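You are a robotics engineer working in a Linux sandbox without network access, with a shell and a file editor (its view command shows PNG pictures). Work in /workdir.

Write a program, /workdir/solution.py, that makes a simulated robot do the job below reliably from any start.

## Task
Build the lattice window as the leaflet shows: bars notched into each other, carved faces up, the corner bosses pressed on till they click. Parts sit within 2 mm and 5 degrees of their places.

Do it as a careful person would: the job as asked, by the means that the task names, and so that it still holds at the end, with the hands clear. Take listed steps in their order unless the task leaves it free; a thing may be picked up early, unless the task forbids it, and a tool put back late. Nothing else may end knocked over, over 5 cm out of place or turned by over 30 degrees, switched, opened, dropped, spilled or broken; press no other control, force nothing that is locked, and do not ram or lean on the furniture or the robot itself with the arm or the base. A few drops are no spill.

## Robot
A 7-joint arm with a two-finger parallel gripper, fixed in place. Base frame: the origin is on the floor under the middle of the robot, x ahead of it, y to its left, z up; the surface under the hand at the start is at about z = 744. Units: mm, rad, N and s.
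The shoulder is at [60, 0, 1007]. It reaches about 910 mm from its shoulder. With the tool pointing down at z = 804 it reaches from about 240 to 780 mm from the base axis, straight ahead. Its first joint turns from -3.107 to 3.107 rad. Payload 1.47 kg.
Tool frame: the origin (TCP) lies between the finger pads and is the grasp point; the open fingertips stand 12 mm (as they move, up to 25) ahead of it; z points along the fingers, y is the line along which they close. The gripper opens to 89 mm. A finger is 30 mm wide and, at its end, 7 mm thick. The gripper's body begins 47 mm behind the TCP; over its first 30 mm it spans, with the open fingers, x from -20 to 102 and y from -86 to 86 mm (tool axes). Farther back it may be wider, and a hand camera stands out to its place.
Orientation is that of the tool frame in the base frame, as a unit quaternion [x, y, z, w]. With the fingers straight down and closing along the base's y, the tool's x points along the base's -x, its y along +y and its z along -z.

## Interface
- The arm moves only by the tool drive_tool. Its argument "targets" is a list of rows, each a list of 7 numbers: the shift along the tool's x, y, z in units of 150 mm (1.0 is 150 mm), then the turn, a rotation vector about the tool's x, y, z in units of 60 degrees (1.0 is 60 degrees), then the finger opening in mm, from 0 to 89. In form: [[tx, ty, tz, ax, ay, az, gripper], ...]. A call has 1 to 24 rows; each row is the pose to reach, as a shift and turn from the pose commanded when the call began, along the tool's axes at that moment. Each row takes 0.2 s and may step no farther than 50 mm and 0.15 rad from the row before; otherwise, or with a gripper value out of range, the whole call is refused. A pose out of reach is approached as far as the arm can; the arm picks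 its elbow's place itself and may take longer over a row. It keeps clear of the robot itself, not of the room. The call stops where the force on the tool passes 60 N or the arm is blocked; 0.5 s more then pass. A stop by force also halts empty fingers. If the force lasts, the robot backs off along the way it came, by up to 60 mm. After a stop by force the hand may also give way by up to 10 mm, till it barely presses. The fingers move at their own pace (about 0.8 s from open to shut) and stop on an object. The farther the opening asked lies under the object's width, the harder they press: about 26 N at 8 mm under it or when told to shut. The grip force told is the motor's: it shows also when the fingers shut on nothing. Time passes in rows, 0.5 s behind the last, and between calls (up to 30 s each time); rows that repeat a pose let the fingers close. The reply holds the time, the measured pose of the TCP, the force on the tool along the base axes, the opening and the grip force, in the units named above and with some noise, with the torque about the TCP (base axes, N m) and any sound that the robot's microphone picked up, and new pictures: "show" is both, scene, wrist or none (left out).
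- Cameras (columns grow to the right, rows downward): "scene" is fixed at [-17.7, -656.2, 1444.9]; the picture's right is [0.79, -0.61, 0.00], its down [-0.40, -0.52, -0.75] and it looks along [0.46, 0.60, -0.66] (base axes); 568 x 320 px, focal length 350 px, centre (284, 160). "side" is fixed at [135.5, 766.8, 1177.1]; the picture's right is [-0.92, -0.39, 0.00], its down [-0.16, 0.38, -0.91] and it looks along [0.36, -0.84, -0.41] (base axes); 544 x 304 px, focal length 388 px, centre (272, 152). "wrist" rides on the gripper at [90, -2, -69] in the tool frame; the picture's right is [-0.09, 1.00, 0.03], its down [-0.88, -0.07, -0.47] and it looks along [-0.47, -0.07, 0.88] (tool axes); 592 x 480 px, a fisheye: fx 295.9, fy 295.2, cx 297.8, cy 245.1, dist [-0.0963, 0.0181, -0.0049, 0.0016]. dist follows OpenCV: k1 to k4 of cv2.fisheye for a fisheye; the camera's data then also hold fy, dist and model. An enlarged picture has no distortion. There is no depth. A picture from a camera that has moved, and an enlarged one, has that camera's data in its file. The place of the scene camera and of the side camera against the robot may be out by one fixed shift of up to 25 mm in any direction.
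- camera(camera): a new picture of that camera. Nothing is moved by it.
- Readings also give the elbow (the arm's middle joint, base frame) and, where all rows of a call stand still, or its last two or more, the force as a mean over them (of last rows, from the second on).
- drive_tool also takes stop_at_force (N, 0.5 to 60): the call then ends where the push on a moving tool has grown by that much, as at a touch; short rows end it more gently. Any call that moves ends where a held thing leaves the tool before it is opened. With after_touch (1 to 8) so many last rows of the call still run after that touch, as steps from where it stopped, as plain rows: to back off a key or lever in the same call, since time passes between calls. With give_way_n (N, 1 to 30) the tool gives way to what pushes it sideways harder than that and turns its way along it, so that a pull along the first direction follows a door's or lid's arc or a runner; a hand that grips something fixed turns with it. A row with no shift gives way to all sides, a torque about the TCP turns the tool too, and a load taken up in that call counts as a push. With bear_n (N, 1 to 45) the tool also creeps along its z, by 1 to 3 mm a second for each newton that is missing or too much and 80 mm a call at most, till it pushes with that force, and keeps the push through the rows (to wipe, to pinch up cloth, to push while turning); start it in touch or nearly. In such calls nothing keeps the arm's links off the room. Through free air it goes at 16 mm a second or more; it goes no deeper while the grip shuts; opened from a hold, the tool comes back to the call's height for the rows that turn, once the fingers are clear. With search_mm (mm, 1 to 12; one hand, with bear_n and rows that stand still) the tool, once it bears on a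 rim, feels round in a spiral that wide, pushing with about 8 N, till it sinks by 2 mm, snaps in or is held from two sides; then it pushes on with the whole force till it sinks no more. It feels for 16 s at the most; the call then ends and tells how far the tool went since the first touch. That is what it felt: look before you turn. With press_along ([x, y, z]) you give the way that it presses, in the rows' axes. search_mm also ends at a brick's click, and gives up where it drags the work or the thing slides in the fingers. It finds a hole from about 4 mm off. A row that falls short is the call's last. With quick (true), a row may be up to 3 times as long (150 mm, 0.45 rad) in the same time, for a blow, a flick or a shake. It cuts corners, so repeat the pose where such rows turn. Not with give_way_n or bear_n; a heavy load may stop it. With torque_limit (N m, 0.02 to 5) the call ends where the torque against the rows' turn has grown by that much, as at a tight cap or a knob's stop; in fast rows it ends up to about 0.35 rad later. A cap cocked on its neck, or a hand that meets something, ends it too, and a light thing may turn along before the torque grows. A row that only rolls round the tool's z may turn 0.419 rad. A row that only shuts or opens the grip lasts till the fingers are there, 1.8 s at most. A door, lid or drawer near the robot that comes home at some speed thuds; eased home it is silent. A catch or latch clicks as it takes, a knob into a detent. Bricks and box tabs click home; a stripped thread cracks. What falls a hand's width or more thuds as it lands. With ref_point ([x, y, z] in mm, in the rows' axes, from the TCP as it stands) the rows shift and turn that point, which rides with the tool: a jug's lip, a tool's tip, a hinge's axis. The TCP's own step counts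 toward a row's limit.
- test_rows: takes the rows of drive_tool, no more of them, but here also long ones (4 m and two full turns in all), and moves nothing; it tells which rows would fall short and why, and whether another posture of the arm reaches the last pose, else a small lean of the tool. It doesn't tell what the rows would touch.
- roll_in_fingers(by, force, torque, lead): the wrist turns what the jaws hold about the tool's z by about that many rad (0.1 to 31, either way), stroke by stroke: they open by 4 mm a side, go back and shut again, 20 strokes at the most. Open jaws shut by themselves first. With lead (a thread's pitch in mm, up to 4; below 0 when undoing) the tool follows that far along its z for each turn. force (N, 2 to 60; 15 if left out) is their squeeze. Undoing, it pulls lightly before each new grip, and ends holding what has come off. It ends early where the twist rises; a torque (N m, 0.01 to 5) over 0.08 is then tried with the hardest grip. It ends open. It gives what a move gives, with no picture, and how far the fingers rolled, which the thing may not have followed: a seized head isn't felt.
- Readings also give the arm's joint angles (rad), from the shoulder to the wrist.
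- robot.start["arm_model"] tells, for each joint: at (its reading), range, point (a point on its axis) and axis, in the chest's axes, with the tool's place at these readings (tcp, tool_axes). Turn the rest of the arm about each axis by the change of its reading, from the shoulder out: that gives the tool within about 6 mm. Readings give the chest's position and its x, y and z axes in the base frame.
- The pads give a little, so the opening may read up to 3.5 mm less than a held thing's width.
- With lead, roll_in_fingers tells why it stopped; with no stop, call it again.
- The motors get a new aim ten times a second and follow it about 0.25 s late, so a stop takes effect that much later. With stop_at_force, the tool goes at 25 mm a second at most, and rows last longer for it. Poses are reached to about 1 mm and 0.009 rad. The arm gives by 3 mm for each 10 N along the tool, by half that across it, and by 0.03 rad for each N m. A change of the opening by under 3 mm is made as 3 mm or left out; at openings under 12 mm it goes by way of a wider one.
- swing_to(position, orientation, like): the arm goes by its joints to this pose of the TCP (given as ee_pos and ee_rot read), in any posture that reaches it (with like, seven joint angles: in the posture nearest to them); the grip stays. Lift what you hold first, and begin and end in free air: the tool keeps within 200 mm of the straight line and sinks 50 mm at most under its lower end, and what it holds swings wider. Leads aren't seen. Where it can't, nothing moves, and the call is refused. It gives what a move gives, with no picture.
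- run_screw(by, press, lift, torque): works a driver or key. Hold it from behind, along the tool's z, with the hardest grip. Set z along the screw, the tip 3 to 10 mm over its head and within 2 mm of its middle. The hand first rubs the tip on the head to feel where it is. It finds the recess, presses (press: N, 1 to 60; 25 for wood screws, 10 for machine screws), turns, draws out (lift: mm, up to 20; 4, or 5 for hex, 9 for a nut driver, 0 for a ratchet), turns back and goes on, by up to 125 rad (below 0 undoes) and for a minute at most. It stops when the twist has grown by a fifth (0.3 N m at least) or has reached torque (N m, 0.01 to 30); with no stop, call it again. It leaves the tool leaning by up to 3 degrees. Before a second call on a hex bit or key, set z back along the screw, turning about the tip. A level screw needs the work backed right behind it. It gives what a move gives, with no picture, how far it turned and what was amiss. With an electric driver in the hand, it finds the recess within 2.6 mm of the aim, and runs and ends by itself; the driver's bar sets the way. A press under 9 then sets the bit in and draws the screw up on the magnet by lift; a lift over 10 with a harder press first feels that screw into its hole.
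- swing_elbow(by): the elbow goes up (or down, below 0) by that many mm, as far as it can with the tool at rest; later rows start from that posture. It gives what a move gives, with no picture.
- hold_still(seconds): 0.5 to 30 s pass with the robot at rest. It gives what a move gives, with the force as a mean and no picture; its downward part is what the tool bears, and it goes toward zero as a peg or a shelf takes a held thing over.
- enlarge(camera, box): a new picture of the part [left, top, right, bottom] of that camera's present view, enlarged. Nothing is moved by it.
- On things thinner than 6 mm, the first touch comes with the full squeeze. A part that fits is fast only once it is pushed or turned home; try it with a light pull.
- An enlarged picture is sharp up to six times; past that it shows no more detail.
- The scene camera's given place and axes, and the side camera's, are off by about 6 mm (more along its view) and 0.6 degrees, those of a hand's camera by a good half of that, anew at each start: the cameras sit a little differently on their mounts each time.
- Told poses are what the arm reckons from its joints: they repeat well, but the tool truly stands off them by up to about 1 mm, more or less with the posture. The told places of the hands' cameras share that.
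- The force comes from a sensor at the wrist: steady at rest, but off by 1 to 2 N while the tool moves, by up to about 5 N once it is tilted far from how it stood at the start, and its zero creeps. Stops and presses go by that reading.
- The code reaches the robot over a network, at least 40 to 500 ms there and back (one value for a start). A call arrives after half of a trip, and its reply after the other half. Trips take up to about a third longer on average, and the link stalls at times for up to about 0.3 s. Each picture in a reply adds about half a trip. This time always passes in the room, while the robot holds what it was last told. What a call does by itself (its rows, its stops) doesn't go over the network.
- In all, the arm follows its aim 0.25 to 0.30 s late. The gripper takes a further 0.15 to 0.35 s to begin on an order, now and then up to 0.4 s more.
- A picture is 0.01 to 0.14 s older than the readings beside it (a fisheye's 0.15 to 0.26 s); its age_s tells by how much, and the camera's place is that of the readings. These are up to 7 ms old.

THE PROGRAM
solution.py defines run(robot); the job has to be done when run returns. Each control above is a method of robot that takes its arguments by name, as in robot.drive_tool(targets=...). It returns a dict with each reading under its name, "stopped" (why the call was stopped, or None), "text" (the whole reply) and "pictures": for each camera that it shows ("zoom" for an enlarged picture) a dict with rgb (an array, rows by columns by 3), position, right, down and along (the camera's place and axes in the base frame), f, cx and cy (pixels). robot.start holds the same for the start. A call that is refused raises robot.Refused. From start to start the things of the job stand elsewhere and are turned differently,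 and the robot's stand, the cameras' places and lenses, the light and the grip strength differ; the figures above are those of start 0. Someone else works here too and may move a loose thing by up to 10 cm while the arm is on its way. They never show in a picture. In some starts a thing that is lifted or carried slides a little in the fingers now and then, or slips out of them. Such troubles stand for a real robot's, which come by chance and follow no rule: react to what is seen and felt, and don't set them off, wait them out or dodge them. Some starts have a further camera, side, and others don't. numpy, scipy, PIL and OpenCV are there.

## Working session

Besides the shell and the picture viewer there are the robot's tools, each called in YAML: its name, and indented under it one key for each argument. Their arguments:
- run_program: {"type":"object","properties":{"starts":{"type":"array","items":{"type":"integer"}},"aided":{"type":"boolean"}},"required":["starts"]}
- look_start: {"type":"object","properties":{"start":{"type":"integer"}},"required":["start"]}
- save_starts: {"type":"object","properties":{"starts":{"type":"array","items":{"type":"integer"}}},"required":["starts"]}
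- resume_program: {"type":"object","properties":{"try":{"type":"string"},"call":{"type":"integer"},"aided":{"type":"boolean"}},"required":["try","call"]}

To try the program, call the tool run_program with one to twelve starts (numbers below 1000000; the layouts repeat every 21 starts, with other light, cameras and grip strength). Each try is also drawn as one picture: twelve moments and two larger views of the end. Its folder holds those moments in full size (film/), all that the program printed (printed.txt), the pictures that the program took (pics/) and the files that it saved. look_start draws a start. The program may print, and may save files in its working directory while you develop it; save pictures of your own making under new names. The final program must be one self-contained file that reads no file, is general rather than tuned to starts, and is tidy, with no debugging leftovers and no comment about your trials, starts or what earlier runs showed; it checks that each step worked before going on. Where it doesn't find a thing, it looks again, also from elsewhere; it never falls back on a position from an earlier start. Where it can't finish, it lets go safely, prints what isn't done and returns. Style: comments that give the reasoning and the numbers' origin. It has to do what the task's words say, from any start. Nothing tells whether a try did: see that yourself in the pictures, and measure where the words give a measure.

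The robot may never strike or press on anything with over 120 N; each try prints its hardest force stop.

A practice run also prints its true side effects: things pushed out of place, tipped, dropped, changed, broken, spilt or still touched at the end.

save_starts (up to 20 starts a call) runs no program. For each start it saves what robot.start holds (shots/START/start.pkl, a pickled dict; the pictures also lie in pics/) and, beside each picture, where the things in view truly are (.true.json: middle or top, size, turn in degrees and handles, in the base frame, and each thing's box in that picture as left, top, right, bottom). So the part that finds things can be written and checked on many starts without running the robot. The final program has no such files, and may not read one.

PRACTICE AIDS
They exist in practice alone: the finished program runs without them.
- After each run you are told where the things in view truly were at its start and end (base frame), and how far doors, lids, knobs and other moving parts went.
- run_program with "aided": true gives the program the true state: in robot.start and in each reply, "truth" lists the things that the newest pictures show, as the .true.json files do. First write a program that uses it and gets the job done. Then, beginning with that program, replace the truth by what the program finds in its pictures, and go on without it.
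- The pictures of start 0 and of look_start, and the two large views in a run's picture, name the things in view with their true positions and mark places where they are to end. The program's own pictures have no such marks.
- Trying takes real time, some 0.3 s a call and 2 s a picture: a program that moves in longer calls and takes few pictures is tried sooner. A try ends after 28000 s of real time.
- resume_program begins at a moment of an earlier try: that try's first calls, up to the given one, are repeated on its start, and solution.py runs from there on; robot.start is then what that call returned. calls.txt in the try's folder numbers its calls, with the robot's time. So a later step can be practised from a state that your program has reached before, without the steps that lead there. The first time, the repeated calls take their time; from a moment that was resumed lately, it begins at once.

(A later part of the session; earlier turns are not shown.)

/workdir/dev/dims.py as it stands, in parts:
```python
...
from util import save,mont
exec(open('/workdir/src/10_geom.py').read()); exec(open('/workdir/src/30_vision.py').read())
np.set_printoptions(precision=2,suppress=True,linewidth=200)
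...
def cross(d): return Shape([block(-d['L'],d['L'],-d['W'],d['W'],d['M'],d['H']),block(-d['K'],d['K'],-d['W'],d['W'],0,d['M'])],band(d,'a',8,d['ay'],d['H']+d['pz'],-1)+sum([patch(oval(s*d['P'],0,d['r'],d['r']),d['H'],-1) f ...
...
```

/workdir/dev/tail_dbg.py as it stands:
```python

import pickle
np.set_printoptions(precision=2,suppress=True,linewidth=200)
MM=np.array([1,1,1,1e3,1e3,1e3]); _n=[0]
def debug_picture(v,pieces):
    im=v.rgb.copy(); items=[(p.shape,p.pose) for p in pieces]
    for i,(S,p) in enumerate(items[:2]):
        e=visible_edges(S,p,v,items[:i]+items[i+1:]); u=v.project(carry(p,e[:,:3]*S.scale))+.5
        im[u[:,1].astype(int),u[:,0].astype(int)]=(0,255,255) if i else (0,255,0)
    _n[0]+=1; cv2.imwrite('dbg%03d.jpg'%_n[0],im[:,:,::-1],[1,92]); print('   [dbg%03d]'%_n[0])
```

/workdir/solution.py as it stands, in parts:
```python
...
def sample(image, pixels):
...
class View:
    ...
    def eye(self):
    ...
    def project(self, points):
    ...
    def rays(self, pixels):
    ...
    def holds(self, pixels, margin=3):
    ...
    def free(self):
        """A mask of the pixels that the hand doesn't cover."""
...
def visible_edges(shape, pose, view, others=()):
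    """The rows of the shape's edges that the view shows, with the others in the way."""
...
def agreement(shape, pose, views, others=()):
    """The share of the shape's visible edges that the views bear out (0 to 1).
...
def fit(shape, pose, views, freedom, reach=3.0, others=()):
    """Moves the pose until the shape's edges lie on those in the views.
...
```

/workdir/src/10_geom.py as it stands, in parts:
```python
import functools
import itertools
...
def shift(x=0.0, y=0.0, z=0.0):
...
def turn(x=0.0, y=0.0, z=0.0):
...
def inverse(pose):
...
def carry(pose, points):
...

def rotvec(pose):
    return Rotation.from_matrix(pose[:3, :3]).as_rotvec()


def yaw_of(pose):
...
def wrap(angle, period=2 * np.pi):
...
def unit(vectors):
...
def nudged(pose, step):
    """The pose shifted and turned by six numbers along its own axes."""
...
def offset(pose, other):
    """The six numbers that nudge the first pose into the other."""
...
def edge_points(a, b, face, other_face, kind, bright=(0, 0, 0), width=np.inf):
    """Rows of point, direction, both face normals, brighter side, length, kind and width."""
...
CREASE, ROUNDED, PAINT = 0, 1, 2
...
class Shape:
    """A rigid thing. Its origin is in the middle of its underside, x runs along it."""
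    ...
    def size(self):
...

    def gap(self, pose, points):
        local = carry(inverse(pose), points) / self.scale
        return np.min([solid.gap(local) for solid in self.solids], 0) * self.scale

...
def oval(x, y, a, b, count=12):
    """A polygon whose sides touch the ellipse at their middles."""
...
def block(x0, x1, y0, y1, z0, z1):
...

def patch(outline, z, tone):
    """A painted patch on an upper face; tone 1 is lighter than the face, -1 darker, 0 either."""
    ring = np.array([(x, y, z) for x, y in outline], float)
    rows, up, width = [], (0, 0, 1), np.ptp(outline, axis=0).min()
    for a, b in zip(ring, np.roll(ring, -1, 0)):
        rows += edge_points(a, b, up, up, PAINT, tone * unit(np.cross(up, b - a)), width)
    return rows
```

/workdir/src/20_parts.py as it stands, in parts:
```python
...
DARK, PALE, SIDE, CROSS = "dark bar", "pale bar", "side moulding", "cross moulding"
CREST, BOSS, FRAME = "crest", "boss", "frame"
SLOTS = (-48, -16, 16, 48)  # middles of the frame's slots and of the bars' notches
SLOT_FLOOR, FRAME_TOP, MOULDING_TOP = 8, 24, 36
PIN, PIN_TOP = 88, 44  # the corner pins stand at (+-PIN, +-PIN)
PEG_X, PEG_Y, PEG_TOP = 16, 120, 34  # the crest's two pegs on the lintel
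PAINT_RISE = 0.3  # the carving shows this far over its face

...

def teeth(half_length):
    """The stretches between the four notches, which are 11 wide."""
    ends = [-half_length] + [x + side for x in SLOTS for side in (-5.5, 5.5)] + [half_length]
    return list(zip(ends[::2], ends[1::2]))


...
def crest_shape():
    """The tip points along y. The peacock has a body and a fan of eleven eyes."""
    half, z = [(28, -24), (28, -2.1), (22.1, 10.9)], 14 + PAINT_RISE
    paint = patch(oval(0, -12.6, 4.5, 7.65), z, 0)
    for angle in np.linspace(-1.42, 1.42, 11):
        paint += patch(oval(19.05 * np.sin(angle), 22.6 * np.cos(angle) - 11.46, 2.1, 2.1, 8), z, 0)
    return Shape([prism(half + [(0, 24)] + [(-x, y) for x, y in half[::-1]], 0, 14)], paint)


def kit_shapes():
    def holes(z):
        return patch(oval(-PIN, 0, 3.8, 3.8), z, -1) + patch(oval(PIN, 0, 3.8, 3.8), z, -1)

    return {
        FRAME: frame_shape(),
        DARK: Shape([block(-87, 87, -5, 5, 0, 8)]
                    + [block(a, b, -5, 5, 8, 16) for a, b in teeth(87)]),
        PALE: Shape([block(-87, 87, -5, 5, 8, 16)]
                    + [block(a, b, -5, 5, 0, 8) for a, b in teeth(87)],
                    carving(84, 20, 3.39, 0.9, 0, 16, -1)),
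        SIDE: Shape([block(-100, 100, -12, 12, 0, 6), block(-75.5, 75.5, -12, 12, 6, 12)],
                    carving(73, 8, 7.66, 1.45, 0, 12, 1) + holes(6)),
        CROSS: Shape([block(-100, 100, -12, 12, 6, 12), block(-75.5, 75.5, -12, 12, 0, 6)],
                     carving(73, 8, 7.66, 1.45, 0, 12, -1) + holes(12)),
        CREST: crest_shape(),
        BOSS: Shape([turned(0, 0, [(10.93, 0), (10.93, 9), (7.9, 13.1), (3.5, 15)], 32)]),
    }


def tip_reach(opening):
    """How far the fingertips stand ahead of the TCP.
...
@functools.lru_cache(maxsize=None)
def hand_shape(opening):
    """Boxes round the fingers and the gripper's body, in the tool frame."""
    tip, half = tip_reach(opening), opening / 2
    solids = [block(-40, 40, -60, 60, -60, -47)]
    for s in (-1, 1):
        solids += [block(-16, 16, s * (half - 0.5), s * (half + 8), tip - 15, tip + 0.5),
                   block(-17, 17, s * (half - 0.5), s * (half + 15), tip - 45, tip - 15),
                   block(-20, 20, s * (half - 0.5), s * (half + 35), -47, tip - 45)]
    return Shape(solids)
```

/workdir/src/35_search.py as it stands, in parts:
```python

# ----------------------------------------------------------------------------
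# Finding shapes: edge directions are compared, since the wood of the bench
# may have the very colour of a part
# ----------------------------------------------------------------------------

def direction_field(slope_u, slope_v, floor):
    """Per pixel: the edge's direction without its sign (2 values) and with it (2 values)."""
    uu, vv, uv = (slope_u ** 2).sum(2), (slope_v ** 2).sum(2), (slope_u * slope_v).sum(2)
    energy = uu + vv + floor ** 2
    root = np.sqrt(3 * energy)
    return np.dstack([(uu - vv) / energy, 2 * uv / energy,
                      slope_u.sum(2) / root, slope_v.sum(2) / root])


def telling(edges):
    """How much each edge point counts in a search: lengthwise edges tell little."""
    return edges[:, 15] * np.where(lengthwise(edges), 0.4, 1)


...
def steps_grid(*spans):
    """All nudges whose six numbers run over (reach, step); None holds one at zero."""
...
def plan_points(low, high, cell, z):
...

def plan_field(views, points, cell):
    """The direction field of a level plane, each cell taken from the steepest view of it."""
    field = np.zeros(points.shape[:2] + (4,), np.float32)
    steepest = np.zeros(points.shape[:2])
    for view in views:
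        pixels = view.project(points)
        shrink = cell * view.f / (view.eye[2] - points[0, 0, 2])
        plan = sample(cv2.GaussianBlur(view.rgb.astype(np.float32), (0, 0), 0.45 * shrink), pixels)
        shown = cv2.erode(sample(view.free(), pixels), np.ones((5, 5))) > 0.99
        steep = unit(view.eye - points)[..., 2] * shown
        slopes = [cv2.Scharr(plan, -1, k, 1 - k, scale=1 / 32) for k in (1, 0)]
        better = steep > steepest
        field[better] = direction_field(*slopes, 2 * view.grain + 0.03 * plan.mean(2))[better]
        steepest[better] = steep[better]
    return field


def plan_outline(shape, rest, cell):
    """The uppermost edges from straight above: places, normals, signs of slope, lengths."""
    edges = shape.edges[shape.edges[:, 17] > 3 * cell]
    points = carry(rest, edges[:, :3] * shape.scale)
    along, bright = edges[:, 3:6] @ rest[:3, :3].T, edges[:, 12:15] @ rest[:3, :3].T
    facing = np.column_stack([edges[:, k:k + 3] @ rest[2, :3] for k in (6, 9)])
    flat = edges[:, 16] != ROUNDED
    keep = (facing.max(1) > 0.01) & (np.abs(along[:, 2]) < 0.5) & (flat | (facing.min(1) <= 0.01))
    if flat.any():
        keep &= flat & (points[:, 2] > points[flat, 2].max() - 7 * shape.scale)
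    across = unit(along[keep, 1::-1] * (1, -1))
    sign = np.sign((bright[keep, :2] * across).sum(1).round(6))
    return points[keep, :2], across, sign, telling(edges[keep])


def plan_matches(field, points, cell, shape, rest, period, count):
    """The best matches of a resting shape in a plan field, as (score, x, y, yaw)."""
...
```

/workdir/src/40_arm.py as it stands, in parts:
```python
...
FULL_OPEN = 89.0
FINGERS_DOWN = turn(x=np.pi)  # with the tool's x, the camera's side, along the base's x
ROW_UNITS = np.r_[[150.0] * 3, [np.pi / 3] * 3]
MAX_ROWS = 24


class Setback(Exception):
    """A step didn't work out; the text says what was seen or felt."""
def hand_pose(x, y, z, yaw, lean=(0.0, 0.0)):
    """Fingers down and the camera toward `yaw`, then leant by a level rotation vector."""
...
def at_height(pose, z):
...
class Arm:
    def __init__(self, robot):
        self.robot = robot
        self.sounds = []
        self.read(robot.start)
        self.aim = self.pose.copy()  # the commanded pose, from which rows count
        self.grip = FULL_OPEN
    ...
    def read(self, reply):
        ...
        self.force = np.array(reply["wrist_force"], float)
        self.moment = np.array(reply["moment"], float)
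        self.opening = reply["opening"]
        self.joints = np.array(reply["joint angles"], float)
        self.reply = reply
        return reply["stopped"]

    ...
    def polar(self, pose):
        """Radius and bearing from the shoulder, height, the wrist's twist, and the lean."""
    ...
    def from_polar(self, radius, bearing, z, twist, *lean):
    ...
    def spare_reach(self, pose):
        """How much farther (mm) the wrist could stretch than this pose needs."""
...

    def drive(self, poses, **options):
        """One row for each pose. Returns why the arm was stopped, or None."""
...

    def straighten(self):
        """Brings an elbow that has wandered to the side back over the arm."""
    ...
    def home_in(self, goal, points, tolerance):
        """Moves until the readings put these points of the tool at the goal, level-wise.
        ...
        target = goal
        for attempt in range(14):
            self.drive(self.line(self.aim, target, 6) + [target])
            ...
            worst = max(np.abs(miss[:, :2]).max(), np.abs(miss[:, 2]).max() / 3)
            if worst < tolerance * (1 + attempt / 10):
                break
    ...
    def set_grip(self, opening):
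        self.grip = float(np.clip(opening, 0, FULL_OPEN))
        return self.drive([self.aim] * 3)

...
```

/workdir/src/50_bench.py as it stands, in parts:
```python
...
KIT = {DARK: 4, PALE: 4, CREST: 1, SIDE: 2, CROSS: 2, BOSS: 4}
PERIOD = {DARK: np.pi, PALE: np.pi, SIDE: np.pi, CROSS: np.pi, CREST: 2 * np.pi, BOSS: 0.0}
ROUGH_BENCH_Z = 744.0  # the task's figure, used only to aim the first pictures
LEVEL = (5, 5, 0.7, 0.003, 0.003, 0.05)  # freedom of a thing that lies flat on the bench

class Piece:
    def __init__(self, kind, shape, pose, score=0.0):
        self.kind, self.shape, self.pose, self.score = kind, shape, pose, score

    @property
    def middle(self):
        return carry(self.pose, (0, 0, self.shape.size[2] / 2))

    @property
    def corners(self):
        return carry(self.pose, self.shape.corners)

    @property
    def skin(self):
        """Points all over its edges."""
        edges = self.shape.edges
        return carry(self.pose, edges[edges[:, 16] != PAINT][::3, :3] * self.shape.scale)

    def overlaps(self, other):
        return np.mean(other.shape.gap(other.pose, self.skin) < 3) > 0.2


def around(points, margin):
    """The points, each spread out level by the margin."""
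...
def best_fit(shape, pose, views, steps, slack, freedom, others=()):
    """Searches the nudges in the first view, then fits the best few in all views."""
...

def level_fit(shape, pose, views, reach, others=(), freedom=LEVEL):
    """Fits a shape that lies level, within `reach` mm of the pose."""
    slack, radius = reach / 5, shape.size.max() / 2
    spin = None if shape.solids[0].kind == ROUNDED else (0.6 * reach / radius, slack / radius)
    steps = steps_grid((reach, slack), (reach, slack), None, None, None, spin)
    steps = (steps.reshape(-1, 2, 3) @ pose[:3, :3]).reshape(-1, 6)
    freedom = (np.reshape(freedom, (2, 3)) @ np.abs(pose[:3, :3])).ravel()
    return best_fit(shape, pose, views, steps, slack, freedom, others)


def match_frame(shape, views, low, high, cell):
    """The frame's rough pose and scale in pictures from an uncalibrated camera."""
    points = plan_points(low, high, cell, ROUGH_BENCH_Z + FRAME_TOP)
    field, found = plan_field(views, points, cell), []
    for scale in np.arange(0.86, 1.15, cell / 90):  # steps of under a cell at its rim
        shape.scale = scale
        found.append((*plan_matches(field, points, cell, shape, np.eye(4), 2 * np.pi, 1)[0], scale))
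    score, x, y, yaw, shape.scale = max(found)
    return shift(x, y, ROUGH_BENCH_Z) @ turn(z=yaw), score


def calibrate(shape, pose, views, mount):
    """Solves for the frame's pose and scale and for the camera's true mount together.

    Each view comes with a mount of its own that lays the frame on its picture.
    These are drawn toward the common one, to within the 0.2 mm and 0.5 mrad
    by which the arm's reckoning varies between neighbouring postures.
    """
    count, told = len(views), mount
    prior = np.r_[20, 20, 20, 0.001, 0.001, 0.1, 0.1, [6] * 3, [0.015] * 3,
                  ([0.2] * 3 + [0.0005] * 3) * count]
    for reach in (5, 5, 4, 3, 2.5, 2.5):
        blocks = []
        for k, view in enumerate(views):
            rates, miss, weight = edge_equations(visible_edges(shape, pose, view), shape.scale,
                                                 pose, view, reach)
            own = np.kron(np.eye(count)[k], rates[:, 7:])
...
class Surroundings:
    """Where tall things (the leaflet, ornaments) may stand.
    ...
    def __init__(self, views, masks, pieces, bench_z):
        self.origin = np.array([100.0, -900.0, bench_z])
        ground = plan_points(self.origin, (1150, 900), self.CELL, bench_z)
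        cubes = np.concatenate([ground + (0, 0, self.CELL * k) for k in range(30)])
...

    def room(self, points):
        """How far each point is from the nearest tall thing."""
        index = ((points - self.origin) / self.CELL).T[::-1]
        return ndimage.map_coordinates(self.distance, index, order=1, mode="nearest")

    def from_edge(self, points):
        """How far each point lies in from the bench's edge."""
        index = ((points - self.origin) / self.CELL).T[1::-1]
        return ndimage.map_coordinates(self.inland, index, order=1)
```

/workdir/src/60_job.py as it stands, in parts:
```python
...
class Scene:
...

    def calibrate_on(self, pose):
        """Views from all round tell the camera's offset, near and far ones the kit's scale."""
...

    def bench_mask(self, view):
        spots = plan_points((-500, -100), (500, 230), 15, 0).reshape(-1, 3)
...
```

```bash
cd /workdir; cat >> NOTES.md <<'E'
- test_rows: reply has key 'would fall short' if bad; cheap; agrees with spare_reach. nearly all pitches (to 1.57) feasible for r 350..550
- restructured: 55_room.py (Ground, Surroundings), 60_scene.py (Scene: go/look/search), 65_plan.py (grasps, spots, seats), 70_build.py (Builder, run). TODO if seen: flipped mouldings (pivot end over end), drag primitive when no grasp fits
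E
cp -r src /tmp/src_old; python3 - <<'E'
import re
p='src/10_geom.py'; s=open(p).read()
a=s.index('def patch(')
s=s[:a]+'''def patch(outline, z, tone, facing=1):
    """A painted patch on a level face; tone 1 is lighter than the face, -1 darker, 0 either."""
    ring = np.array([(x, y, z) for x, y in outline], float)
    rows, face, width = [], (0, 0, facing), np.ptp(outline, axis=0).min()
    for a, b in zip(ring, np.roll(ring, -1, 0)):
        rows += edge_points(a, b, face, face, PAINT, tone * unit(np.cross((0, 0, 1), b - a)), width)
    return rows
'''
s=s.replace('''    def gap(self, pose, points):
        local''','''    @property
    def skin(self):
        """Points all over its edges, some 6 mm apart."""
        return self.edges[self.edges[:, 16] != PAINT][::3, :3] * self.scale

    @property
    def is_long(self):
        return self.size[0] > 3 * self.size[1]

    def resting(self, rotation):
        """Its pose when it lies, so turned, on the middle of the plane z = 0."""
        corners = carry(rotation, self.corners)
        low, high = corners.min(0), corners.max(0)
        return shift(*-(low + high)[:2] / 2, -low[2]) @ rotation

    def gap(self, pose, points):
        local''')
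s=s.replace('''def rotvec(pose):''','''def turn_about(point, vector):
    return shift(*point) @ turn(*vector) @ shift(*-np.asarray(point))


def rotvec(pose):''')
open(p,'w').write(s)

p='src/20_parts.py'; s=open(p).read()
s=s.replace('''    def holes(z):
        return patch(oval(-PIN, 0, 3.8, 3.8), z, -1) + patch(oval(PIN, 0, 3.8, 3.8), z, -1)

''','''    def pin_holes(bottom, top):
        return [row for x in (-PIN, PIN) for row in hole(x, 0, bottom, -1) + hole(x, 0, top, 1)]

''').replace("holes(6))","pin_holes(0, 6))").replace("holes(12))","pin_holes(6, 12))")
s=s.replace('''def teeth(''','''def hole(x, y, z, facing):
    return patch(oval(x, y, 3.8, 3.8), z, -1, facing)


def teeth(''')
s=s.replace('''    paint = patch(oval(0, -12.6, 4.5, 7.65), z, 0)
''','''    paint = patch(oval(0, -12.6, 4.5, 7.65), z, 0)
    paint += hole(-PEG_X, PEG_Y - CREST_Y, 0, -1) + hole(PEG_X, PEG_Y - CREST_Y, 0, -1)
''')
s=s.replace("PAINT_RISE = 0.3","CREST_Y = 131  # the crest's middle when it sits on them\nPAINT_RISE = 0.3")
s=s.replace('''(3.5, 15)], 32)]),''','''(3.5, 15)], 32)],
                    hole(0, 0, 0, -1) + patch(oval(0, 0, 10.8, 10.8, 32), 0, 0, -1)),''')
s=s.replace('''def hand_shape(opening):
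    """Boxes round the fingers and the gripper's body, in the tool frame."""''','''def hand_shape(opening, whole=False):
    """Boxes round the gripper, in the tool frame; the whole hand has the wrist and camera too."""''')
s=s.replace('''    return Shape(solids)
''','''    if whole:
        solids += [block(-45, 45, -50, 50, -250, -75), block(70, 108, -25, 25, -100, -58)]
    return Shape(solids)
''')
open(p,'w').write(s)

p='src/40_arm.py'; s=open(p).read()
s=s.replace("        self.sounds = []\n","        self.clicks = 0\n")
s=s.replace("        self.moment = np.array(reply[\"moment\"], float)\n","")
s=s.replace('''        self.reply = reply
''','''        self.clicks += any(word in str(reply.get("heard")) for word in ("snap", "click"))
        if reply.get("heard"): print("   heard", reply["heard"], self.force)  # DBG
        self.reply = reply
''')
a=s.index('    def drive('); b=s.index('    def straighten')
s=s[:a]+'''    def suits(self, pose):
        """Whether the pose is in reach, clear of the robot and off the wrist's end stop."""
        radius, _, _, twist = self.polar(pose)[:4]
        return self.spare_reach(pose) > 10 and radius > 200 and abs(twist) < MAX_TWIST

    def rows(self, poses):
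        return [[*map(float, offset(self.aim, pose) / ROW_UNITS), float(self.grip)]
                for pose in poses]

    def can_reach(self, goal):
        """Asks the robot itself, for the way from here."""
        way = self.arc(self.aim, goal, 40)[::-1]
        rows = self.rows(way[::len(way) // 12 + 1][::-1])
        return "fall short" not in self.robot.test_rows(targets=rows)["text"]

    def drive(self, poses, **options):
        """One row for each pose. Returns whether a touch that was asked for ended the move."""
        self.at_rest = False
        for first in range(0, len(poses), MAX_ROWS):
            some = poses[first:first + MAX_ROWS]
            stopped = self.read(self.robot.drive_tool(targets=self.rows(some), **options))
            if stopped and "as was asked" in stopped:  # the aim then stays on the rows' line
                way = unit((some[-1] - self.aim)[:3, 3])
                self.aim = shift(*way * (way @ (self.pose - some[-1])[:3, 3])) @ some[-1]
                return True
            if stopped:
                self.aim = self.pose.copy()
                raise Setback(stopped)
            # In free air the arm stands at its aim, so the readings keep the reckoning true.
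            trust = 0.25 if np.linalg.norm(self.force) < 2 else 0
            self.aim = nudged(some[-1], trust * offset(some[-1], self.pose))
        return False

    def line(self, start, goal, pace):
        """Poses along a straight way, `pace` mm apart at most."""
        way = offset(start, goal)
        count = int(max(np.linalg.norm(way[:3]) / pace, np.linalg.norm(way[3:]) / ROW_TURN)) + 1
        return [nudged(start, way * (k + 1) / count) for k in range(count)]

    def arc(self, start, goal, pace, via=None):
        """Poses round the shoulder, by way of the radius `via` if one is given.

        The wrist turns the way that avoids its end stop.
        """
        begin, end = self.polar(start), self.polar(goal)
        begin[3] = wrap(begin[3] + self.joints[6]) - self.joints[6]  # the last joint is -twist
        bends = np.array([begin[:2], *([(via, begin[1]), (via, end[1])] if via else []), end[:2]])
        legs = np.hypot(np.diff(bends[:, 0]), np.diff(bends[:, 1]) * (via or bends[:, 0].max()))
        marks, way = np.r_[0, np.cumsum(legs + 1e-6)], end - begin
        angle = max(abs(way[1] + way[3]), abs(way[3])) + np.linalg.norm(way[4:])
        angle += abs(way[1]) * (marks[-1] / (legs[len(legs) // 2] + 1e-6) - 1)
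        count = int(max(np.hypot(marks[-1], way[2]) / pace, angle / ROW_TURN)) + 1
        return [self.from_polar(*(np.interp(share * marks[-1], marks, part) for part in bends.T),
                                *(begin + share * way)[2:])
                for share in np.arange(1, count + 1) / count]

    def move(self, goal, pace=20.0):
        self.drive(self.line(self.aim, goal, pace))

    def feel(self, goal, force, pace=1.5):
        """Moves toward the goal until the push has grown by `force` N. Returns whether it did."""
        return self.drive(self.line(self.aim, goal, pace), stop_at_force=force)

    def fly(self, goal, height):
        """Goes up to `height` at least, across, and down to the goal."""
        rise = at_height(self.aim, max(self.aim[2, 3], height))
        over = at_height(goal, max(goal[2, 3], height))
        self.drive(self.line(self.aim, rise, 30) + self.arc(rise, over, 40)
                   + self.line(over, goal, 30))

'''+s[b:]
s=s.replace("MAX_ROWS = 24\n","MAX_ROWS = 24\nROW_TURN = 0.13  # rad; a row may turn by 0.15\nMAX_TWIST = 2.5  # rad; the last joint ends at 3.05, and the elbow's place takes up the rest\n")
s=s.replace("for attempt in range(14):","for attempt in range(8):").replace("tolerance * (1 + attempt / 10)","tolerance * (1 + attempt / 8)")
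s=s.replace("        return self.drive([self.aim] * 3)","        self.drive([self.aim] * 3)")
open(p,'w').write(s)

p='src/50_bench.py'; s=open(p).read()
a=s.index('def bench_mask'); room=s[a:]; s=s[:a].rstrip()+'\n'
s=s.replace('''        """Points all over its edges."""
        edges = self.shape.edges
        return carry(self.pose, edges[edges[:, 16] != PAINT][::3, :3] * self.shape.scale)

    def overlaps(self, other):
        return np.mean(other.shape.gap(other.pose, self.skin) < 3) > 0.2
''','''        return carry(self.pose, self.shape.skin)

    def gap(self, points):
        return self.shape.gap(self.pose, points)

    def overlaps(self, other):
        """Whether the two take up the same room, judged by points well inside this one."""
        core = (self.shape.skin - (0, 0, self.shape.size[2] / 2)) * (0.9, 0.3, 0.3)
        return np.mean(other.gap(self.middle + core @ self.pose[:3, :3].T) < 0.5) > 0.2
''')
s=s.replace('''        self.kind, self.shape, self.pose, self.score = kind, shape, pose, score
''','''        self.kind, self.shape, self.pose, self.score = kind, shape, pose, score
''')
a=s.index('def level_fit'); b=s.index('def match_frame')
s=s[:a]+'''def level_fit(shape, pose, views, reach, others=(), freedom=LEVEL):
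    """Fits a shape whose height and tilt are known, within `reach` mm of the pose."""
    slack = reach / 5
    radius = np.ptp(carry(pose, shape.corners), axis=0)[:2].max() / 2
    spin = None if shape.solids[0].kind == ROUNDED else (0.6 * reach / radius, slack / radius)
    steps = steps_grid((reach, slack), (reach, slack), None, None, None, spin)
    steps = (steps.reshape(-1, 2, 3) @ pose[:3, :3]).reshape(-1, 6)
    freedom = (np.reshape(freedom, (2, 3)) @ np.abs(pose[:3, :3])).ravel()
    if shape.is_long and abs(pose[2, 0]) < 0.05:
        # Notches and carving repeat, so the pose may be out by their pitch of 32 mm.
        steps = steps_grid((40, 1.2), (reach, 1), None, None, None, (0.03, 0.01))
        steps = (steps.reshape(-1, 2, 3) @ (turn(z=-yaw_of(pose)) @ pose)[:3, :3]).reshape(-1, 6)
        slack = 1.1
    return best_fit(shape, pose, views, steps, slack, freedom, others)


def free_fit(shape, pose, views, eye, others):
    """Fits a shape that may lie anyhow, and has so far been seen only from `eye`.

    That leaves its distance open, and for a long one how it slopes toward the eye.
    """
    sight = unit(carry(inverse(pose), eye))
    moves = np.zeros((6, 6))
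    moves[0, 0], moves[2, :3], moves[5, 3:] = 1, sight, sight
    moves[1, :3] = moves[4, 3:] = unit(np.cross(sight, (1, 0, 0)))
    if len(views) > 1:
        spans = None, None, (14, 1), None, (0.1, 0.0125) if shape.is_long else None, None
    elif shape.is_long:
        spans = (40, 1.6), (3, 1.5), (10, 5), None, (0.3, 0.1), (0.015, 0.015)
    else:
        spans = (4, 1), (4, 1), (10, 10), None, None, None
    pose, _ = best_fit(shape, pose, views, steps_grid(*spans) @ moves, 1.5, ANYHOW, others)
    return fit(shape, pose, views, ANYHOW, 1.5, others)


'''+s[b:]
s=s.replace("\n\n\nclass Piece:","\nANYHOW = (5, 5, 5, 0.2, 0.2, 0.2)\n\n\nclass Piece:")
a=s.index('def match_frame'); b=s.index('def calibrate')
s=s[:a]+'''def match_frame(shape, view, bench_z):
    """How well, and where, the frame best matches a wide picture."""
    cell = 3.0
    points = plan_points(view.eye[:2] - 330, view.eye[:2] + 330, cell, bench_z + FRAME_TOP)
    field = plan_field(view, points, cell)
    score, x, y, yaw = plan_matches(field, points, cell, shape, np.eye(4), 2 * np.pi, 1)[0]
    return score, shift(x, y, bench_z) @ turn(z=yaw)


'''+s[b:]
open(p,'w').write(s)

room=room.replace("self.origin = np.array([100.0, -900.0, bench_z])","self.origin = np.r_[MAP_LOW, bench_z]").replace("(1150, 900)","MAP_HIGH")
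a=room.index('    def room(self')
room=room[:a]+'''    def room(self, points):
        """How far each point is from the nearest tall thing."""
        index = np.moveaxis((points - self.origin) / self.CELL, -1, 0)[::-1]
        return ndimage.map_coordinates(self.distance, index, order=1, mode="nearest")

    def from_edge(self, points):
        """How far each point lies in from the bench's edge."""
        return look_up(self.inland, self.CELL, points)

    def crowding(self, tools):
        """By how many mm, in sum, the hand comes too near tall things at each of these poses."""
        balls = np.einsum("nij,kj->nki", tools[:, :3, :3], HAND_BALLS[:, :3]) + tools[:, None, :3, 3]
        return np.maximum(HAND_BALLS[:, 3] - self.room(balls), 0).sum(1)


class Ground:
    """A plan of the frame and the pieces: how high they reach and how far off they are."""

    CELL = 5.0

    def __init__(self, things, bench_z):
        tops = np.zeros(plan_points(MAP_LOW, MAP_HIGH, self.CELL, 0).shape[:2], np.float32)
        bodies = [carry(thing.pose, solid.corners * thing.shape.scale)
                  for thing in things for solid in thing.shape.solids]
        for corners in sorted(bodies, key=lambda corners: corners[:, 2].max()):
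            outline = np.rint((corners[:, :2] - MAP_LOW) / self.CELL).astype(np.int32)
            cv2.fillConvexPoly(tops, cv2.convexHull(outline), float(corners[:, 2].max() - bench_z))
        self.gaps = ndimage.distance_transform_edt(tops == 0) * self.CELL
        self.tops = cv2.dilate(tops, np.ones((5, 5))) + bench_z

    def spacing(self, points):
        return look_up(self.gaps, self.CELL, points)

    def headroom(self, points):
        """How far the points, at the least, are over what lies within 10 mm of them."""
        return (points[:, 2] - look_up(self.tops, self.CELL, points)).min()
'''
open('src/55_room.py','w').write('''

# ----------------------------------------------------------------------------
# The room to move in
# ----------------------------------------------------------------------------

MAP_LOW, MAP_HIGH = np.array([100.0, -900.0]), np.array([1150.0, 900.0])  # covers the arm's reach
# Balls (x, y, z, radius) round the fingers, gripper, camera and wrist, with 15 mm to spare.
HAND_BALLS = np.array([(0, 0, 0, 45), (0, -30, -65, 55), (0, 30, -65, 55), (90, 0, -80, 45),
                       (0, 0, -150, 65), (0, 0, -240, 75)], float)


def look_up(grid, cell, points):
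    index = np.moveaxis((points[..., :2] - MAP_LOW) / cell, -1, 0)[::-1]
    return ndimage.map_coordinates(grid, index, order=1, mode="nearest")


'''+room)

p='src/35_search.py'; s=open(p).read()
a=s.index('def plan_field'); b=s.index('def plan_outline')
s=s[:a]+'''def plan_field(view, points, cell):
    """The direction field of a level plane of points, `cell` mm apart."""
    pixels = view.project(points)
    shrink = cell * view.f / (view.eye[2] - points[0, 0, 2])
    plan = sample(cv2.GaussianBlur(view.rgb.astype(np.float32), (0, 0), 0.45 * shrink), pixels)
    shown = cv2.erode(sample(view.free(), pixels), np.ones((5, 5))) > 0.99
    slopes = [cv2.Scharr(plan, -1, k, 1 - k, scale=1 / 32) for k in (1, 0)]
    return direction_field(*slopes, 2 * view.grain + 0.03 * plan.mean(2)) * shown[..., None]


def rub_out(field, points, cell, view, things):
    """Takes the edges of known things out of a plan field, but not edges that cross them."""
    def cells(spots):
        spots = view.eye + (spots - view.eye) * (points[0, 0, 2] - view.eye[2]) \\
            / (spots[:, 2:] - view.eye[2])
        return (spots - points[0, 0])[:, :2] / cell

    for shape, pose in things:
        edges = visible_edges(shape, pose, view, things)
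        spots = carry(pose, edges[:, :3] * shape.scale)
        u, v = unit(cells(spots + edges[:, 3:6] @ pose[:3, :3].T) - cells(spots)).T
        for step in itertools.product((-1, 0, 1), repeat=2):
            x, y = np.clip(np.rint(cells(spots) + step), 0, np.array(field.shape[1::-1]) - 1).T
            at = y.astype(int), x.astype(int)
            alike = field[at][:, 0] * (v * v - u * u) - field[at][:, 1] * 2 * u * v
            field[at] *= (alike < 0.85 * np.linalg.norm(field[at][:, :2], axis=1))[:, None]


'''+s[b:]
open(p,'w').write(s)
E
rm src/60_job.py
cat > src/60_scene.py <<'E'


# ----------------------------------------------------------------------------
# Looking over the bench, and getting about on it
# ----------------------------------------------------------------------------

SURVEY_HEIGHT = 350  # of the TCP over the bench: above the leaflet and the ornaments
SURVEY = ([(440, bearing) for bearing in (-1.0, -0.5, 0.0, 0.5, 1.0)]
          + [(650, bearing) for bearing in (0.85, 0.43, 0.0, -0.43, -0.85)])  # radius, bearing
SURE = 0.55  # a shape is there if the picture bears out this share of its edges
LOOKALIKES = {DARK: (DARK, PALE), PALE: (DARK, PALE), SIDE: (SIDE, CROSS), CROSS: (SIDE, CROSS),
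              CREST: (CREST,), BOSS: (BOSS,)}


class Scene:
    """What is known of the frame, the pieces and the room round them."""

    def __init__(self, arm):
        self.arm = arm
        self.shapes = kit_shapes()
        self.bench_z = ROUGH_BENCH_Z
        self.frame = self.surroundings = None
        self.loose, self.built = [], []
        self.load = None  # the piece in the fingers, with its pose in the tool frame

    def others(self, piece=None):
        return [other for other in (self.frame, *self.built, *self.loose) if other is not piece]

    def blockers(self, piece):
        """What is near enough to the piece to hide some of it."""
        near = [(other.shape, other.pose) for other in self.others(piece)
                if other.gap(piece.skin).min() < 40]
        return near + ([(self.load.shape, self.arm.pose @ self.load.pose)] if self.load else [])

    def missing(self):
        kinds = [piece.kind for piece in self.built + self.loose]
        return [kind for kind, count in KIT.items() if kinds.count(kind) < count]

    # -- getting about

    def fits(self, tool, opening, things):
        """Whether the hand is clear of the bench and of these things."""
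        hand = Piece("hand", hand_shape(round(opening), True), tool)
        skin = np.vstack([hand.corners, hand.skin])
        for thing in things:
            near = skin[np.linalg.norm(skin - thing.middle, axis=1) < thing.shape.size.max() + 30]
            if len(near) and min(thing.gap(near).min(), hand.gap(thing.skin).min()) < 0:
                return False
        return skin[:, 2].min() > self.bench_z

    def way_cost(self, way):
        tools = np.array(way)
        cost = len(way) + self.surroundings.crowding(tools).sum() / 3
        cost += 100 * sum(self.arm.spare_reach(tool) < 3 for tool in way)
        if self.load:
            corners = np.array([carry(tool, self.load.corners[::4]) for tool in way])
            cost += np.maximum(20 - self.surroundings.room(corners).min(1), 0).sum()
            # Nothing is carried where it couldn't be fetched back: off the bench, or,
            # for a boss, over the lattice, whose meshes are as wide as it is.
            cost += 5 * (self.surroundings.from_edge(corners.mean(1)) < 30).sum()
            if self.load.kind == BOSS:
                over = carry(inverse(self.frame.pose), corners.mean(1))[:, :2]
                cost += np.clip(130 - np.abs(over).max(1) / self.frame.shape.scale, 0, 60).sum() / 8
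        return cost

    def go(self, goal):
        """Takes the best of a few ways round the shoulder; a load goes low and slowly."""
        arm, ground = self.arm, Ground(self.others(), self.bench_z)
        pace, margin = (25, 10) if self.load else (40, 25)
        way = [arm.aim] + min((arm.arc(arm.aim, goal, pace, via)
                               for via in (None, *range(240, 640, 30))), key=self.way_cost)
        body = np.vstack([hand_shape(round(arm.opening), True).skin,
                          *([self.load.skin] if self.load else [])])
        z = ndimage.maximum_filter1d(
            [tool[2, 3] + max(margin - ground.headroom(carry(tool, body)), 0) for tool in way], 3)
        z = np.minimum(np.maximum.accumulate(z), np.maximum.accumulate(z[::-1])[::-1])  # no dips
        rows = np.arange(len(z))
        z = (z - 15 * np.abs(rows - rows[:, None])).max(1)  # 15 mm a row at the steepest
        way = [at_height(tool, height) for tool, height in zip(way, z)]
        arm.drive(arm.line(arm.aim, way[0], pace) + way[1:] + arm.line(way[-1], goal, pace))

    def vantage(self, point, like, distance):
        """A tool pose, turned like the given one, from which the camera sees the point."""
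        arm, ground = self.arm, Ground(self.others(), self.bench_z)
        # 0.25 rad off the tool's z is midway between the fingertips and the picture's top.
        spot = arm.mount[:3, 3] + distance * np.array([-np.sin(0.25), 0, np.cos(0.25)])
        tool, bearing = shift(*point - carry(like, spot)) @ like, arm.bearing(point)
        headroom = ground.headroom(carry(tool, hand_shape(FULL_OPEN, True).skin))
        tool = shift(z=max(30 - headroom, 0)) @ tool
        for _ in range(20):  # what is far off is looked at from the robot's side
            if arm.spare_reach(tool) < 15:
                tool = turn_about(point, (0.05 * np.sin(bearing), -0.05 * np.cos(bearing))) @ tool
        return tool

    def look_down_on(self, point, twist, distance):
        like = hand_pose(0, 0, 0, self.arm.bearing(point) + twist)
        self.go(self.vantage(point, like, distance))

    # -- the frame

    def overview(self, radius, bearing):
        """A wide picture from high up, the hand leant so that the camera looks down."""
        arm, height = self.arm, self.bench_z + SURVEY_HEIGHT
        lean = np.interp(radius, (400, 650), (0.1, 0.4))
        arm.fly(arm.from_polar(radius, bearing, height, 0,
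                               lean * np.sin(bearing), -lean * np.cos(bearing)), height)
        arm.straighten()
        return arm.view(carry(arm.pose @ arm.mount, [(-66, -85, 100), (66, 47, 100)]))

    def find_frame(self):
        """Finds the frame and calibrates the wrist camera on it."""
        shape = self.shapes[FRAME]
        for radius, bearing in sorted(SURVEY, key=lambda spot: (spot[0], abs(spot[1]))):
            view, matches = self.overview(radius, bearing), []
            for scale in np.arange(0.86, 1.15, 0.033):  # steps of 3 mm at the frame's rim
                shape.scale = scale
                matches.append((*match_frame(shape, view, self.bench_z), scale))
            _, pose, shape.scale = max(matches, key=lambda match: match[0])
            pose, score = level_fit(shape, pose, [view], 8, freedom=(9, 9, 15, 0.01, 0.01, 0.05))
            print("frame", pose[:3, 3], score)  # DBG
            if score > 0.45 and self.calibrate_on(pose):
                return
        raise Setback("the frame is nowhere to be seen")

    def calibrate_on(self, pose):
        """Views from all round tell the camera's offset, near and far ones the kit's scale."""
        arm, shape, views = self.arm, self.shapes[FRAME], []
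        middle = carry(pose, (0, 0, FRAME_TOP))
        for twist, pitch, distance in ((0, 0.4, 420), (1.3, 0.4, 270), (2.5, 0, 350),
                                       (1.5, -0.3, 330), (0, -0.1, 280), (-1.3, 0.4, 400),
                                       (-2.5, 0, 270), (-1.5, -0.3, 330)):
            tool = hand_pose(0, 0, 0, arm.bearing(middle) + twist) @ turn(y=pitch)
            arm.fly(shift(*middle - carry(tool @ arm.mount, (0, 0, distance))) @ tool,
                    self.bench_z + 100)
            view = arm.view(around(middle, 170))
            # Scale and distance are still confounded, so the first guess may be 40 mm out.
            steps = steps_grid((20, 4), (20, 4), (48, 4), None, None, None)
            seen, _ = best_fit(shape, pose, [view], steps, 4, (9, 9, 20, 0.01, 0.01, 0.03))
            seen, score = level_fit(shape, seen, [view], 3, freedom=(9, 9, 20, 0.01, 0.01, 0.03))
            print("  cal", offset(pose, seen)[:3], round(score, 2))  # DBG
            if score > 0.45:
                view.mount = inverse(view.tool) @ pose @ inverse(seen) @ view.camera
                views.append(view)
        if len(views) < 6:
            return False
        pose, arm.mount = calibrate(shape, pose, views, arm.mount)
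        for other in self.shapes.values():
            other.scale = shape.scale
        self.frame, self.bench_z = Piece(FRAME, shape, pose), pose[2, 3]
        print("calibrated", pose[:3, 3], round(yaw_of(pose), 3), round(shape.scale, 4), offset(arm.told_mount, arm.mount) * MM, np.std([offset(arm.mount, v.mount)[:3] for v in views], 0))  # DBG
        return True

    def touch_bench(self):
        """Sets the camera's heights by a touch of the bench inside the frame."""
        arm, opening = self.arm, 20
        x, y = self.frame.pose[:2, 3]
        down = hand_pose(x, y, self.bench_z + tip_reach(opening), arm.bearing((x, y)) - np.pi / 2)
        arm.grip = opening
        arm.fly(shift(z=50) @ down, self.bench_z + 100)
        arm.feel(shift(z=8) @ down, 5, pace=5)
        touched = arm.feel(shift(z=-5) @ down, 3, pace=1)
        arm.rest()
        error = arm.pose[2, 3] - down[2, 3]
        print("touch", round(error, 2), arm.force)  # DBG
        arm.move(shift(z=80) @ down)
        if not touched or error > 6:
            raise Setback("the bench isn't at the height that the pictures gave")
        arm.mount = shift(z=-error) @ arm.mount
        self.frame.pose = shift(z=error) @ self.frame.pose
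        self.bench_z += error

    def move_frame(self, pose):
        for piece in self.built:
            piece.pose = pose @ inverse(self.frame.pose) @ piece.pose
        self.frame.pose = pose

    def track_frame(self, views):
        """Follows the frame, which lies loose and shifts a little. Returns whether it was seen."""
        frame, blockers = self.frame, self.blockers(self.frame)
        level = shift(*frame.pose[:2, 3], self.bench_z) @ turn(z=yaw_of(frame.pose))
        freedom = (3, 3, 0.2, 0.0003, 0.0003, 0.02)
        pose, score = fit(frame.shape, level, views, freedom, 1.5, blockers)
        if score < 0.7:
            pose, score = max((pose, score),
                              level_fit(frame.shape, level, views, 6, blockers, freedom),
                              key=lambda result: result[1])
        print("   frame", (offset(frame.pose, pose) * MM)[[0, 1, 2, 5]], round(score, 2))  # DBG
        if score > 0.45:
            self.move_frame(pose)
        return score > 0.45

    def refind_frame(self):
        for twist in (0, 1.2, -1.2):
            self.look_down_on(self.frame.middle, twist, 420)
            view = self.arm.view(around(self.frame.middle, 260))
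            last = self.frame.pose
            if self.track_frame([view]):
                return
            self.move_frame(match_frame(self.frame.shape, view, self.bench_z)[1])
            if self.track_frame([view]):
                return
            self.move_frame(last)
        raise Setback("the frame is nowhere to be seen")

    # -- the loose pieces

    def survey(self):
        """Looks over the whole bench for the pieces and for what stands in the way."""
        self.arm.grip = FULL_OPEN
        spots = carry(self.frame.pose, plan_points((-500, -100), (500, 230), 15, 0).reshape(-1, 3))
        views, masks = [], []
        for radius, bearing in SURVEY:
            views.append(self.overview(radius, bearing))
            masks.append(bench_mask(views[-1], self.bench_z, spots[:, :2]))
            self.spot_upright(views[-1], masks[-1])
        self.surroundings = Surroundings(views, masks, self.others(), self.bench_z)

    def adopt(self, piece):
        if piece.score > SURE and not any(piece.overlaps(other) or other.overlaps(piece)
                                          for other in self.others()):
            self.loose.append(piece)

    def spot_upright(self, view, mask):
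        """Picks out likely pieces in a wide picture and checks each in an enlarged one."""
        cell, middle = 1.7, view.rays(np.array(view.rgb.shape[:2]) / 2)
        middle = view.eye + middle * (self.bench_z - view.eye[2]) / middle[2]
        points = plan_points(middle - 290, middle + 290, cell, self.bench_z + 13)
        field, likely = plan_field(view, points, cell), []
        rub_out(field, points, cell, view, [(thing.shape, thing.pose) for thing in self.others()])
        for kind in self.missing():
            shape = self.shapes[kind]
            for match, x, y, yaw in plan_matches(field, points, cell, shape, np.eye(4),
                                                 PERIOD[kind], 2 * KIT[kind] + 3):
                likely.append(Piece(kind, shape, shift(x, y, self.bench_z) @ turn(z=yaw), match))
        for guess in sorted(likely, key=lambda piece: -piece.score * piece.shape.size[0] ** 0.3):
            if (guess.score < 0.36 or any(guess.overlaps(other) for other in self.others())
                    or sample(view.free(), view.project(guess.skin)[None]).mean() < 0.95
                    or sample(mask, view.project(around(guess.skin, 30))[None]).mean() < 0.1
                    or unit(view.eye - guess.middle)[2] < 0.8):
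                continue
            close = self.arm.view(around(guess.corners, 15 + guess.shape.size[0] / 8))
            reach, blockers = 11 if guess.shape.is_long else 4, self.blockers(guess)
            fits = [Piece(kind, self.shapes[kind],
                          *level_fit(self.shapes[kind], guess.pose, [close], reach, blockers))
                    for kind in LOOKALIKES[guess.kind]]
            # A pale bar bears out much of a dark one's plainer outline, but not the other way.
            piece = max(fits, key=lambda piece: piece.score - 0.1 * (piece.kind == DARK))
            print("  spot", guess.kind, guess.pose[:2, 3], round(guess.score, 2), "->", piece.kind, piece.middle, np.array([p.score for p in fits]))  # DBG
            self.adopt(piece)

    def confirm(self, piece):
        """Measures a loose piece afresh, or forgets it if it is no longer there."""
        view = self.arm.view(around(piece.corners, 12 + piece.shape.size[0] / 10))
        pose, score = level_fit(piece.shape, piece.pose, [view], 4, self.blockers(piece))
        print("  confirm", piece.kind, piece.middle, (offset(piece.pose, pose) * MM)[[0, 1, 2, 5]], round(score, 2))  # DBG
        if score > SURE:
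            piece.pose, piece.score = pose, score
        else:
            debug_picture(view, [Piece("", piece.shape, pose)])  # DBG
            self.loose.remove(piece)
        return score > SURE

    def search(self, place, twist):
        """Looks round a place for the missing pieces, which may lie on any face or on others."""
        arm, place = self.arm, np.r_[place[:2], self.bench_z]
        arm.grip = FULL_OPEN
        self.look_down_on(place, twist, 390)
        arm.straighten()
        view = arm.view(around(place, 200))
        for piece in list(self.loose):
            if (np.linalg.norm(piece.middle - place) < 200
                    and sample(view.free(), view.project(piece.skin)[None]).mean() > 0.9):
                self.confirm(piece)
        guesses = self.rough_guesses(view, place)
        if not guesses:
            return
        # A second look from another side tells heights, and which face is up.
        self.look_down_on(guesses[0][0].middle, twist - np.copysign(2.0, twist), 230)
        fits = []
        for guess, first in guesses:
            second = arm.view(around(guess.corners, 15))
            pose, _ = free_fit(guess.shape, guess.pose, [second, first], first.eye,
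                               self.blockers(guess))
            piece = Piece(guess.kind, guess.shape, pose)
            piece.score = np.mean([agreement(piece.shape, pose, [one], self.blockers(piece))
                                   for one in (first, second)])
            print("  second", piece.kind, piece.middle, "up", pose[2, :3], "low", round(piece.corners[:, 2].min() - self.bench_z, 1), round(guess.score, 2), round(piece.score, 2))  # DBG
            debug_picture(second, [piece])  # DBG
            if piece.corners[:, 2].min() > self.bench_z - 2.5:
                fits.append(piece)
        # The plain underside is borne out by a carved face too, so upright wins a near tie.
        for piece in sorted(fits, key=lambda piece: -piece.score - 0.03 * piece.pose[2, 2]):
            if piece.kind in self.missing():
                self.adopt(piece)

    def rough_guesses(self, view, place):
        """The best few poses for the missing pieces, each with an enlarged picture."""
        cell, likely = 1.5, []
        known = [(thing.shape, thing.pose) for thing in self.others()]
        for top in (13, 27, 41):  # on the bench, on another piece, on the frame
            points = plan_points(place - 220, place + 220, cell, self.bench_z + top)
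            field = plan_field(view, points, cell)
            rub_out(field, points, cell, view, known)
            for kind, roll in itertools.product(self.missing(), (0, np.pi / 2, np.pi)):
                shape = self.shapes[kind]
                rest = shape.resting(turn(x=roll))
                z = self.bench_z + max(top - carry(rest, shape.corners)[:, 2].max(), 0)
                period = 2 * np.pi if roll == np.pi / 2 else PERIOD[kind]
                likely += [Piece(kind, shape, shift(x, y, z) @ turn(z=yaw) @ rest, match) for
                           match, x, y, yaw in plan_matches(field, points, cell, shape, rest,
                                                            period, 3)]
        guesses, closes = [], []
        for kind in self.missing():
            for guess in sorted((piece for piece in likely if piece.kind == kind),
                                key=lambda piece: -piece.score)[:14]:
                close = next((close for other, close in closes if other == kind
                              and close.holds(close.project(guess.corners), 10).all()), None)
                if close is None:
                    close = self.arm.view(around(guess.corners, 15 + guess.shape.size[0] / 8))
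                    closes.append((kind, close))
                piece = Piece(kind, guess.shape, *free_fit(guess.shape, guess.pose, [close],
                                                           close.eye, self.blockers(guess)))
                print("  rough", kind, guess.middle, guess.pose[2, :3], round(guess.score, 2), "->", piece.middle, piece.pose[2, :3], round(piece.score, 2))  # DBG
                if piece.score > 0.35 and not any(map(piece.overlaps, self.others())):
                    guesses.append((piece, close))
        return sorted(guesses, key=lambda guess: -guess[0].score)[:8]
E
cat > src/65_plan.py <<'E'


# ----------------------------------------------------------------------------
# Planning: where a piece belongs, how to take it and where to set it down
# ----------------------------------------------------------------------------

SQUARE_TURNS = [turn(*vector) for vector in Rotation.create_group("O").as_rotvec()]
ROUND_TURNS = [turn(z=angle) for angle in np.arange(12) * np.pi / 6]
RELEASE_GAP = 7  # mm by which the fingers open to let go; more would touch the neighbours
UPRIGHT, ON_END, ASTRAY = 0, 1, 2  # so many quarter turns from lying right


class Seat:
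    """A piece's place on the frame.

    depth: how far over its place the piece starts to engage. drop: how far
    over it the piece has to be let go, as the fingers can't follow farther.
    """

    def __init__(self, kind, x, y, z, yaw, depth, drop=0.0):
        self.kind, self.place, self.yaw = kind, np.array([x, y, z], float), yaw
        self.depth, self.drop = depth, drop
        self.piece = None

    def poses(self, frame):
        """The poses in which a piece sits right here."""
        pose = frame.pose @ shift(*self.place * frame.shape.scale) @ turn(z=self.yaw)
        return [pose @ spin for spin in ROUND_TURNS[::{BOSS: 1, CREST: 12}.get(self.kind, 6)]]

    def miss(self, piece, frame):
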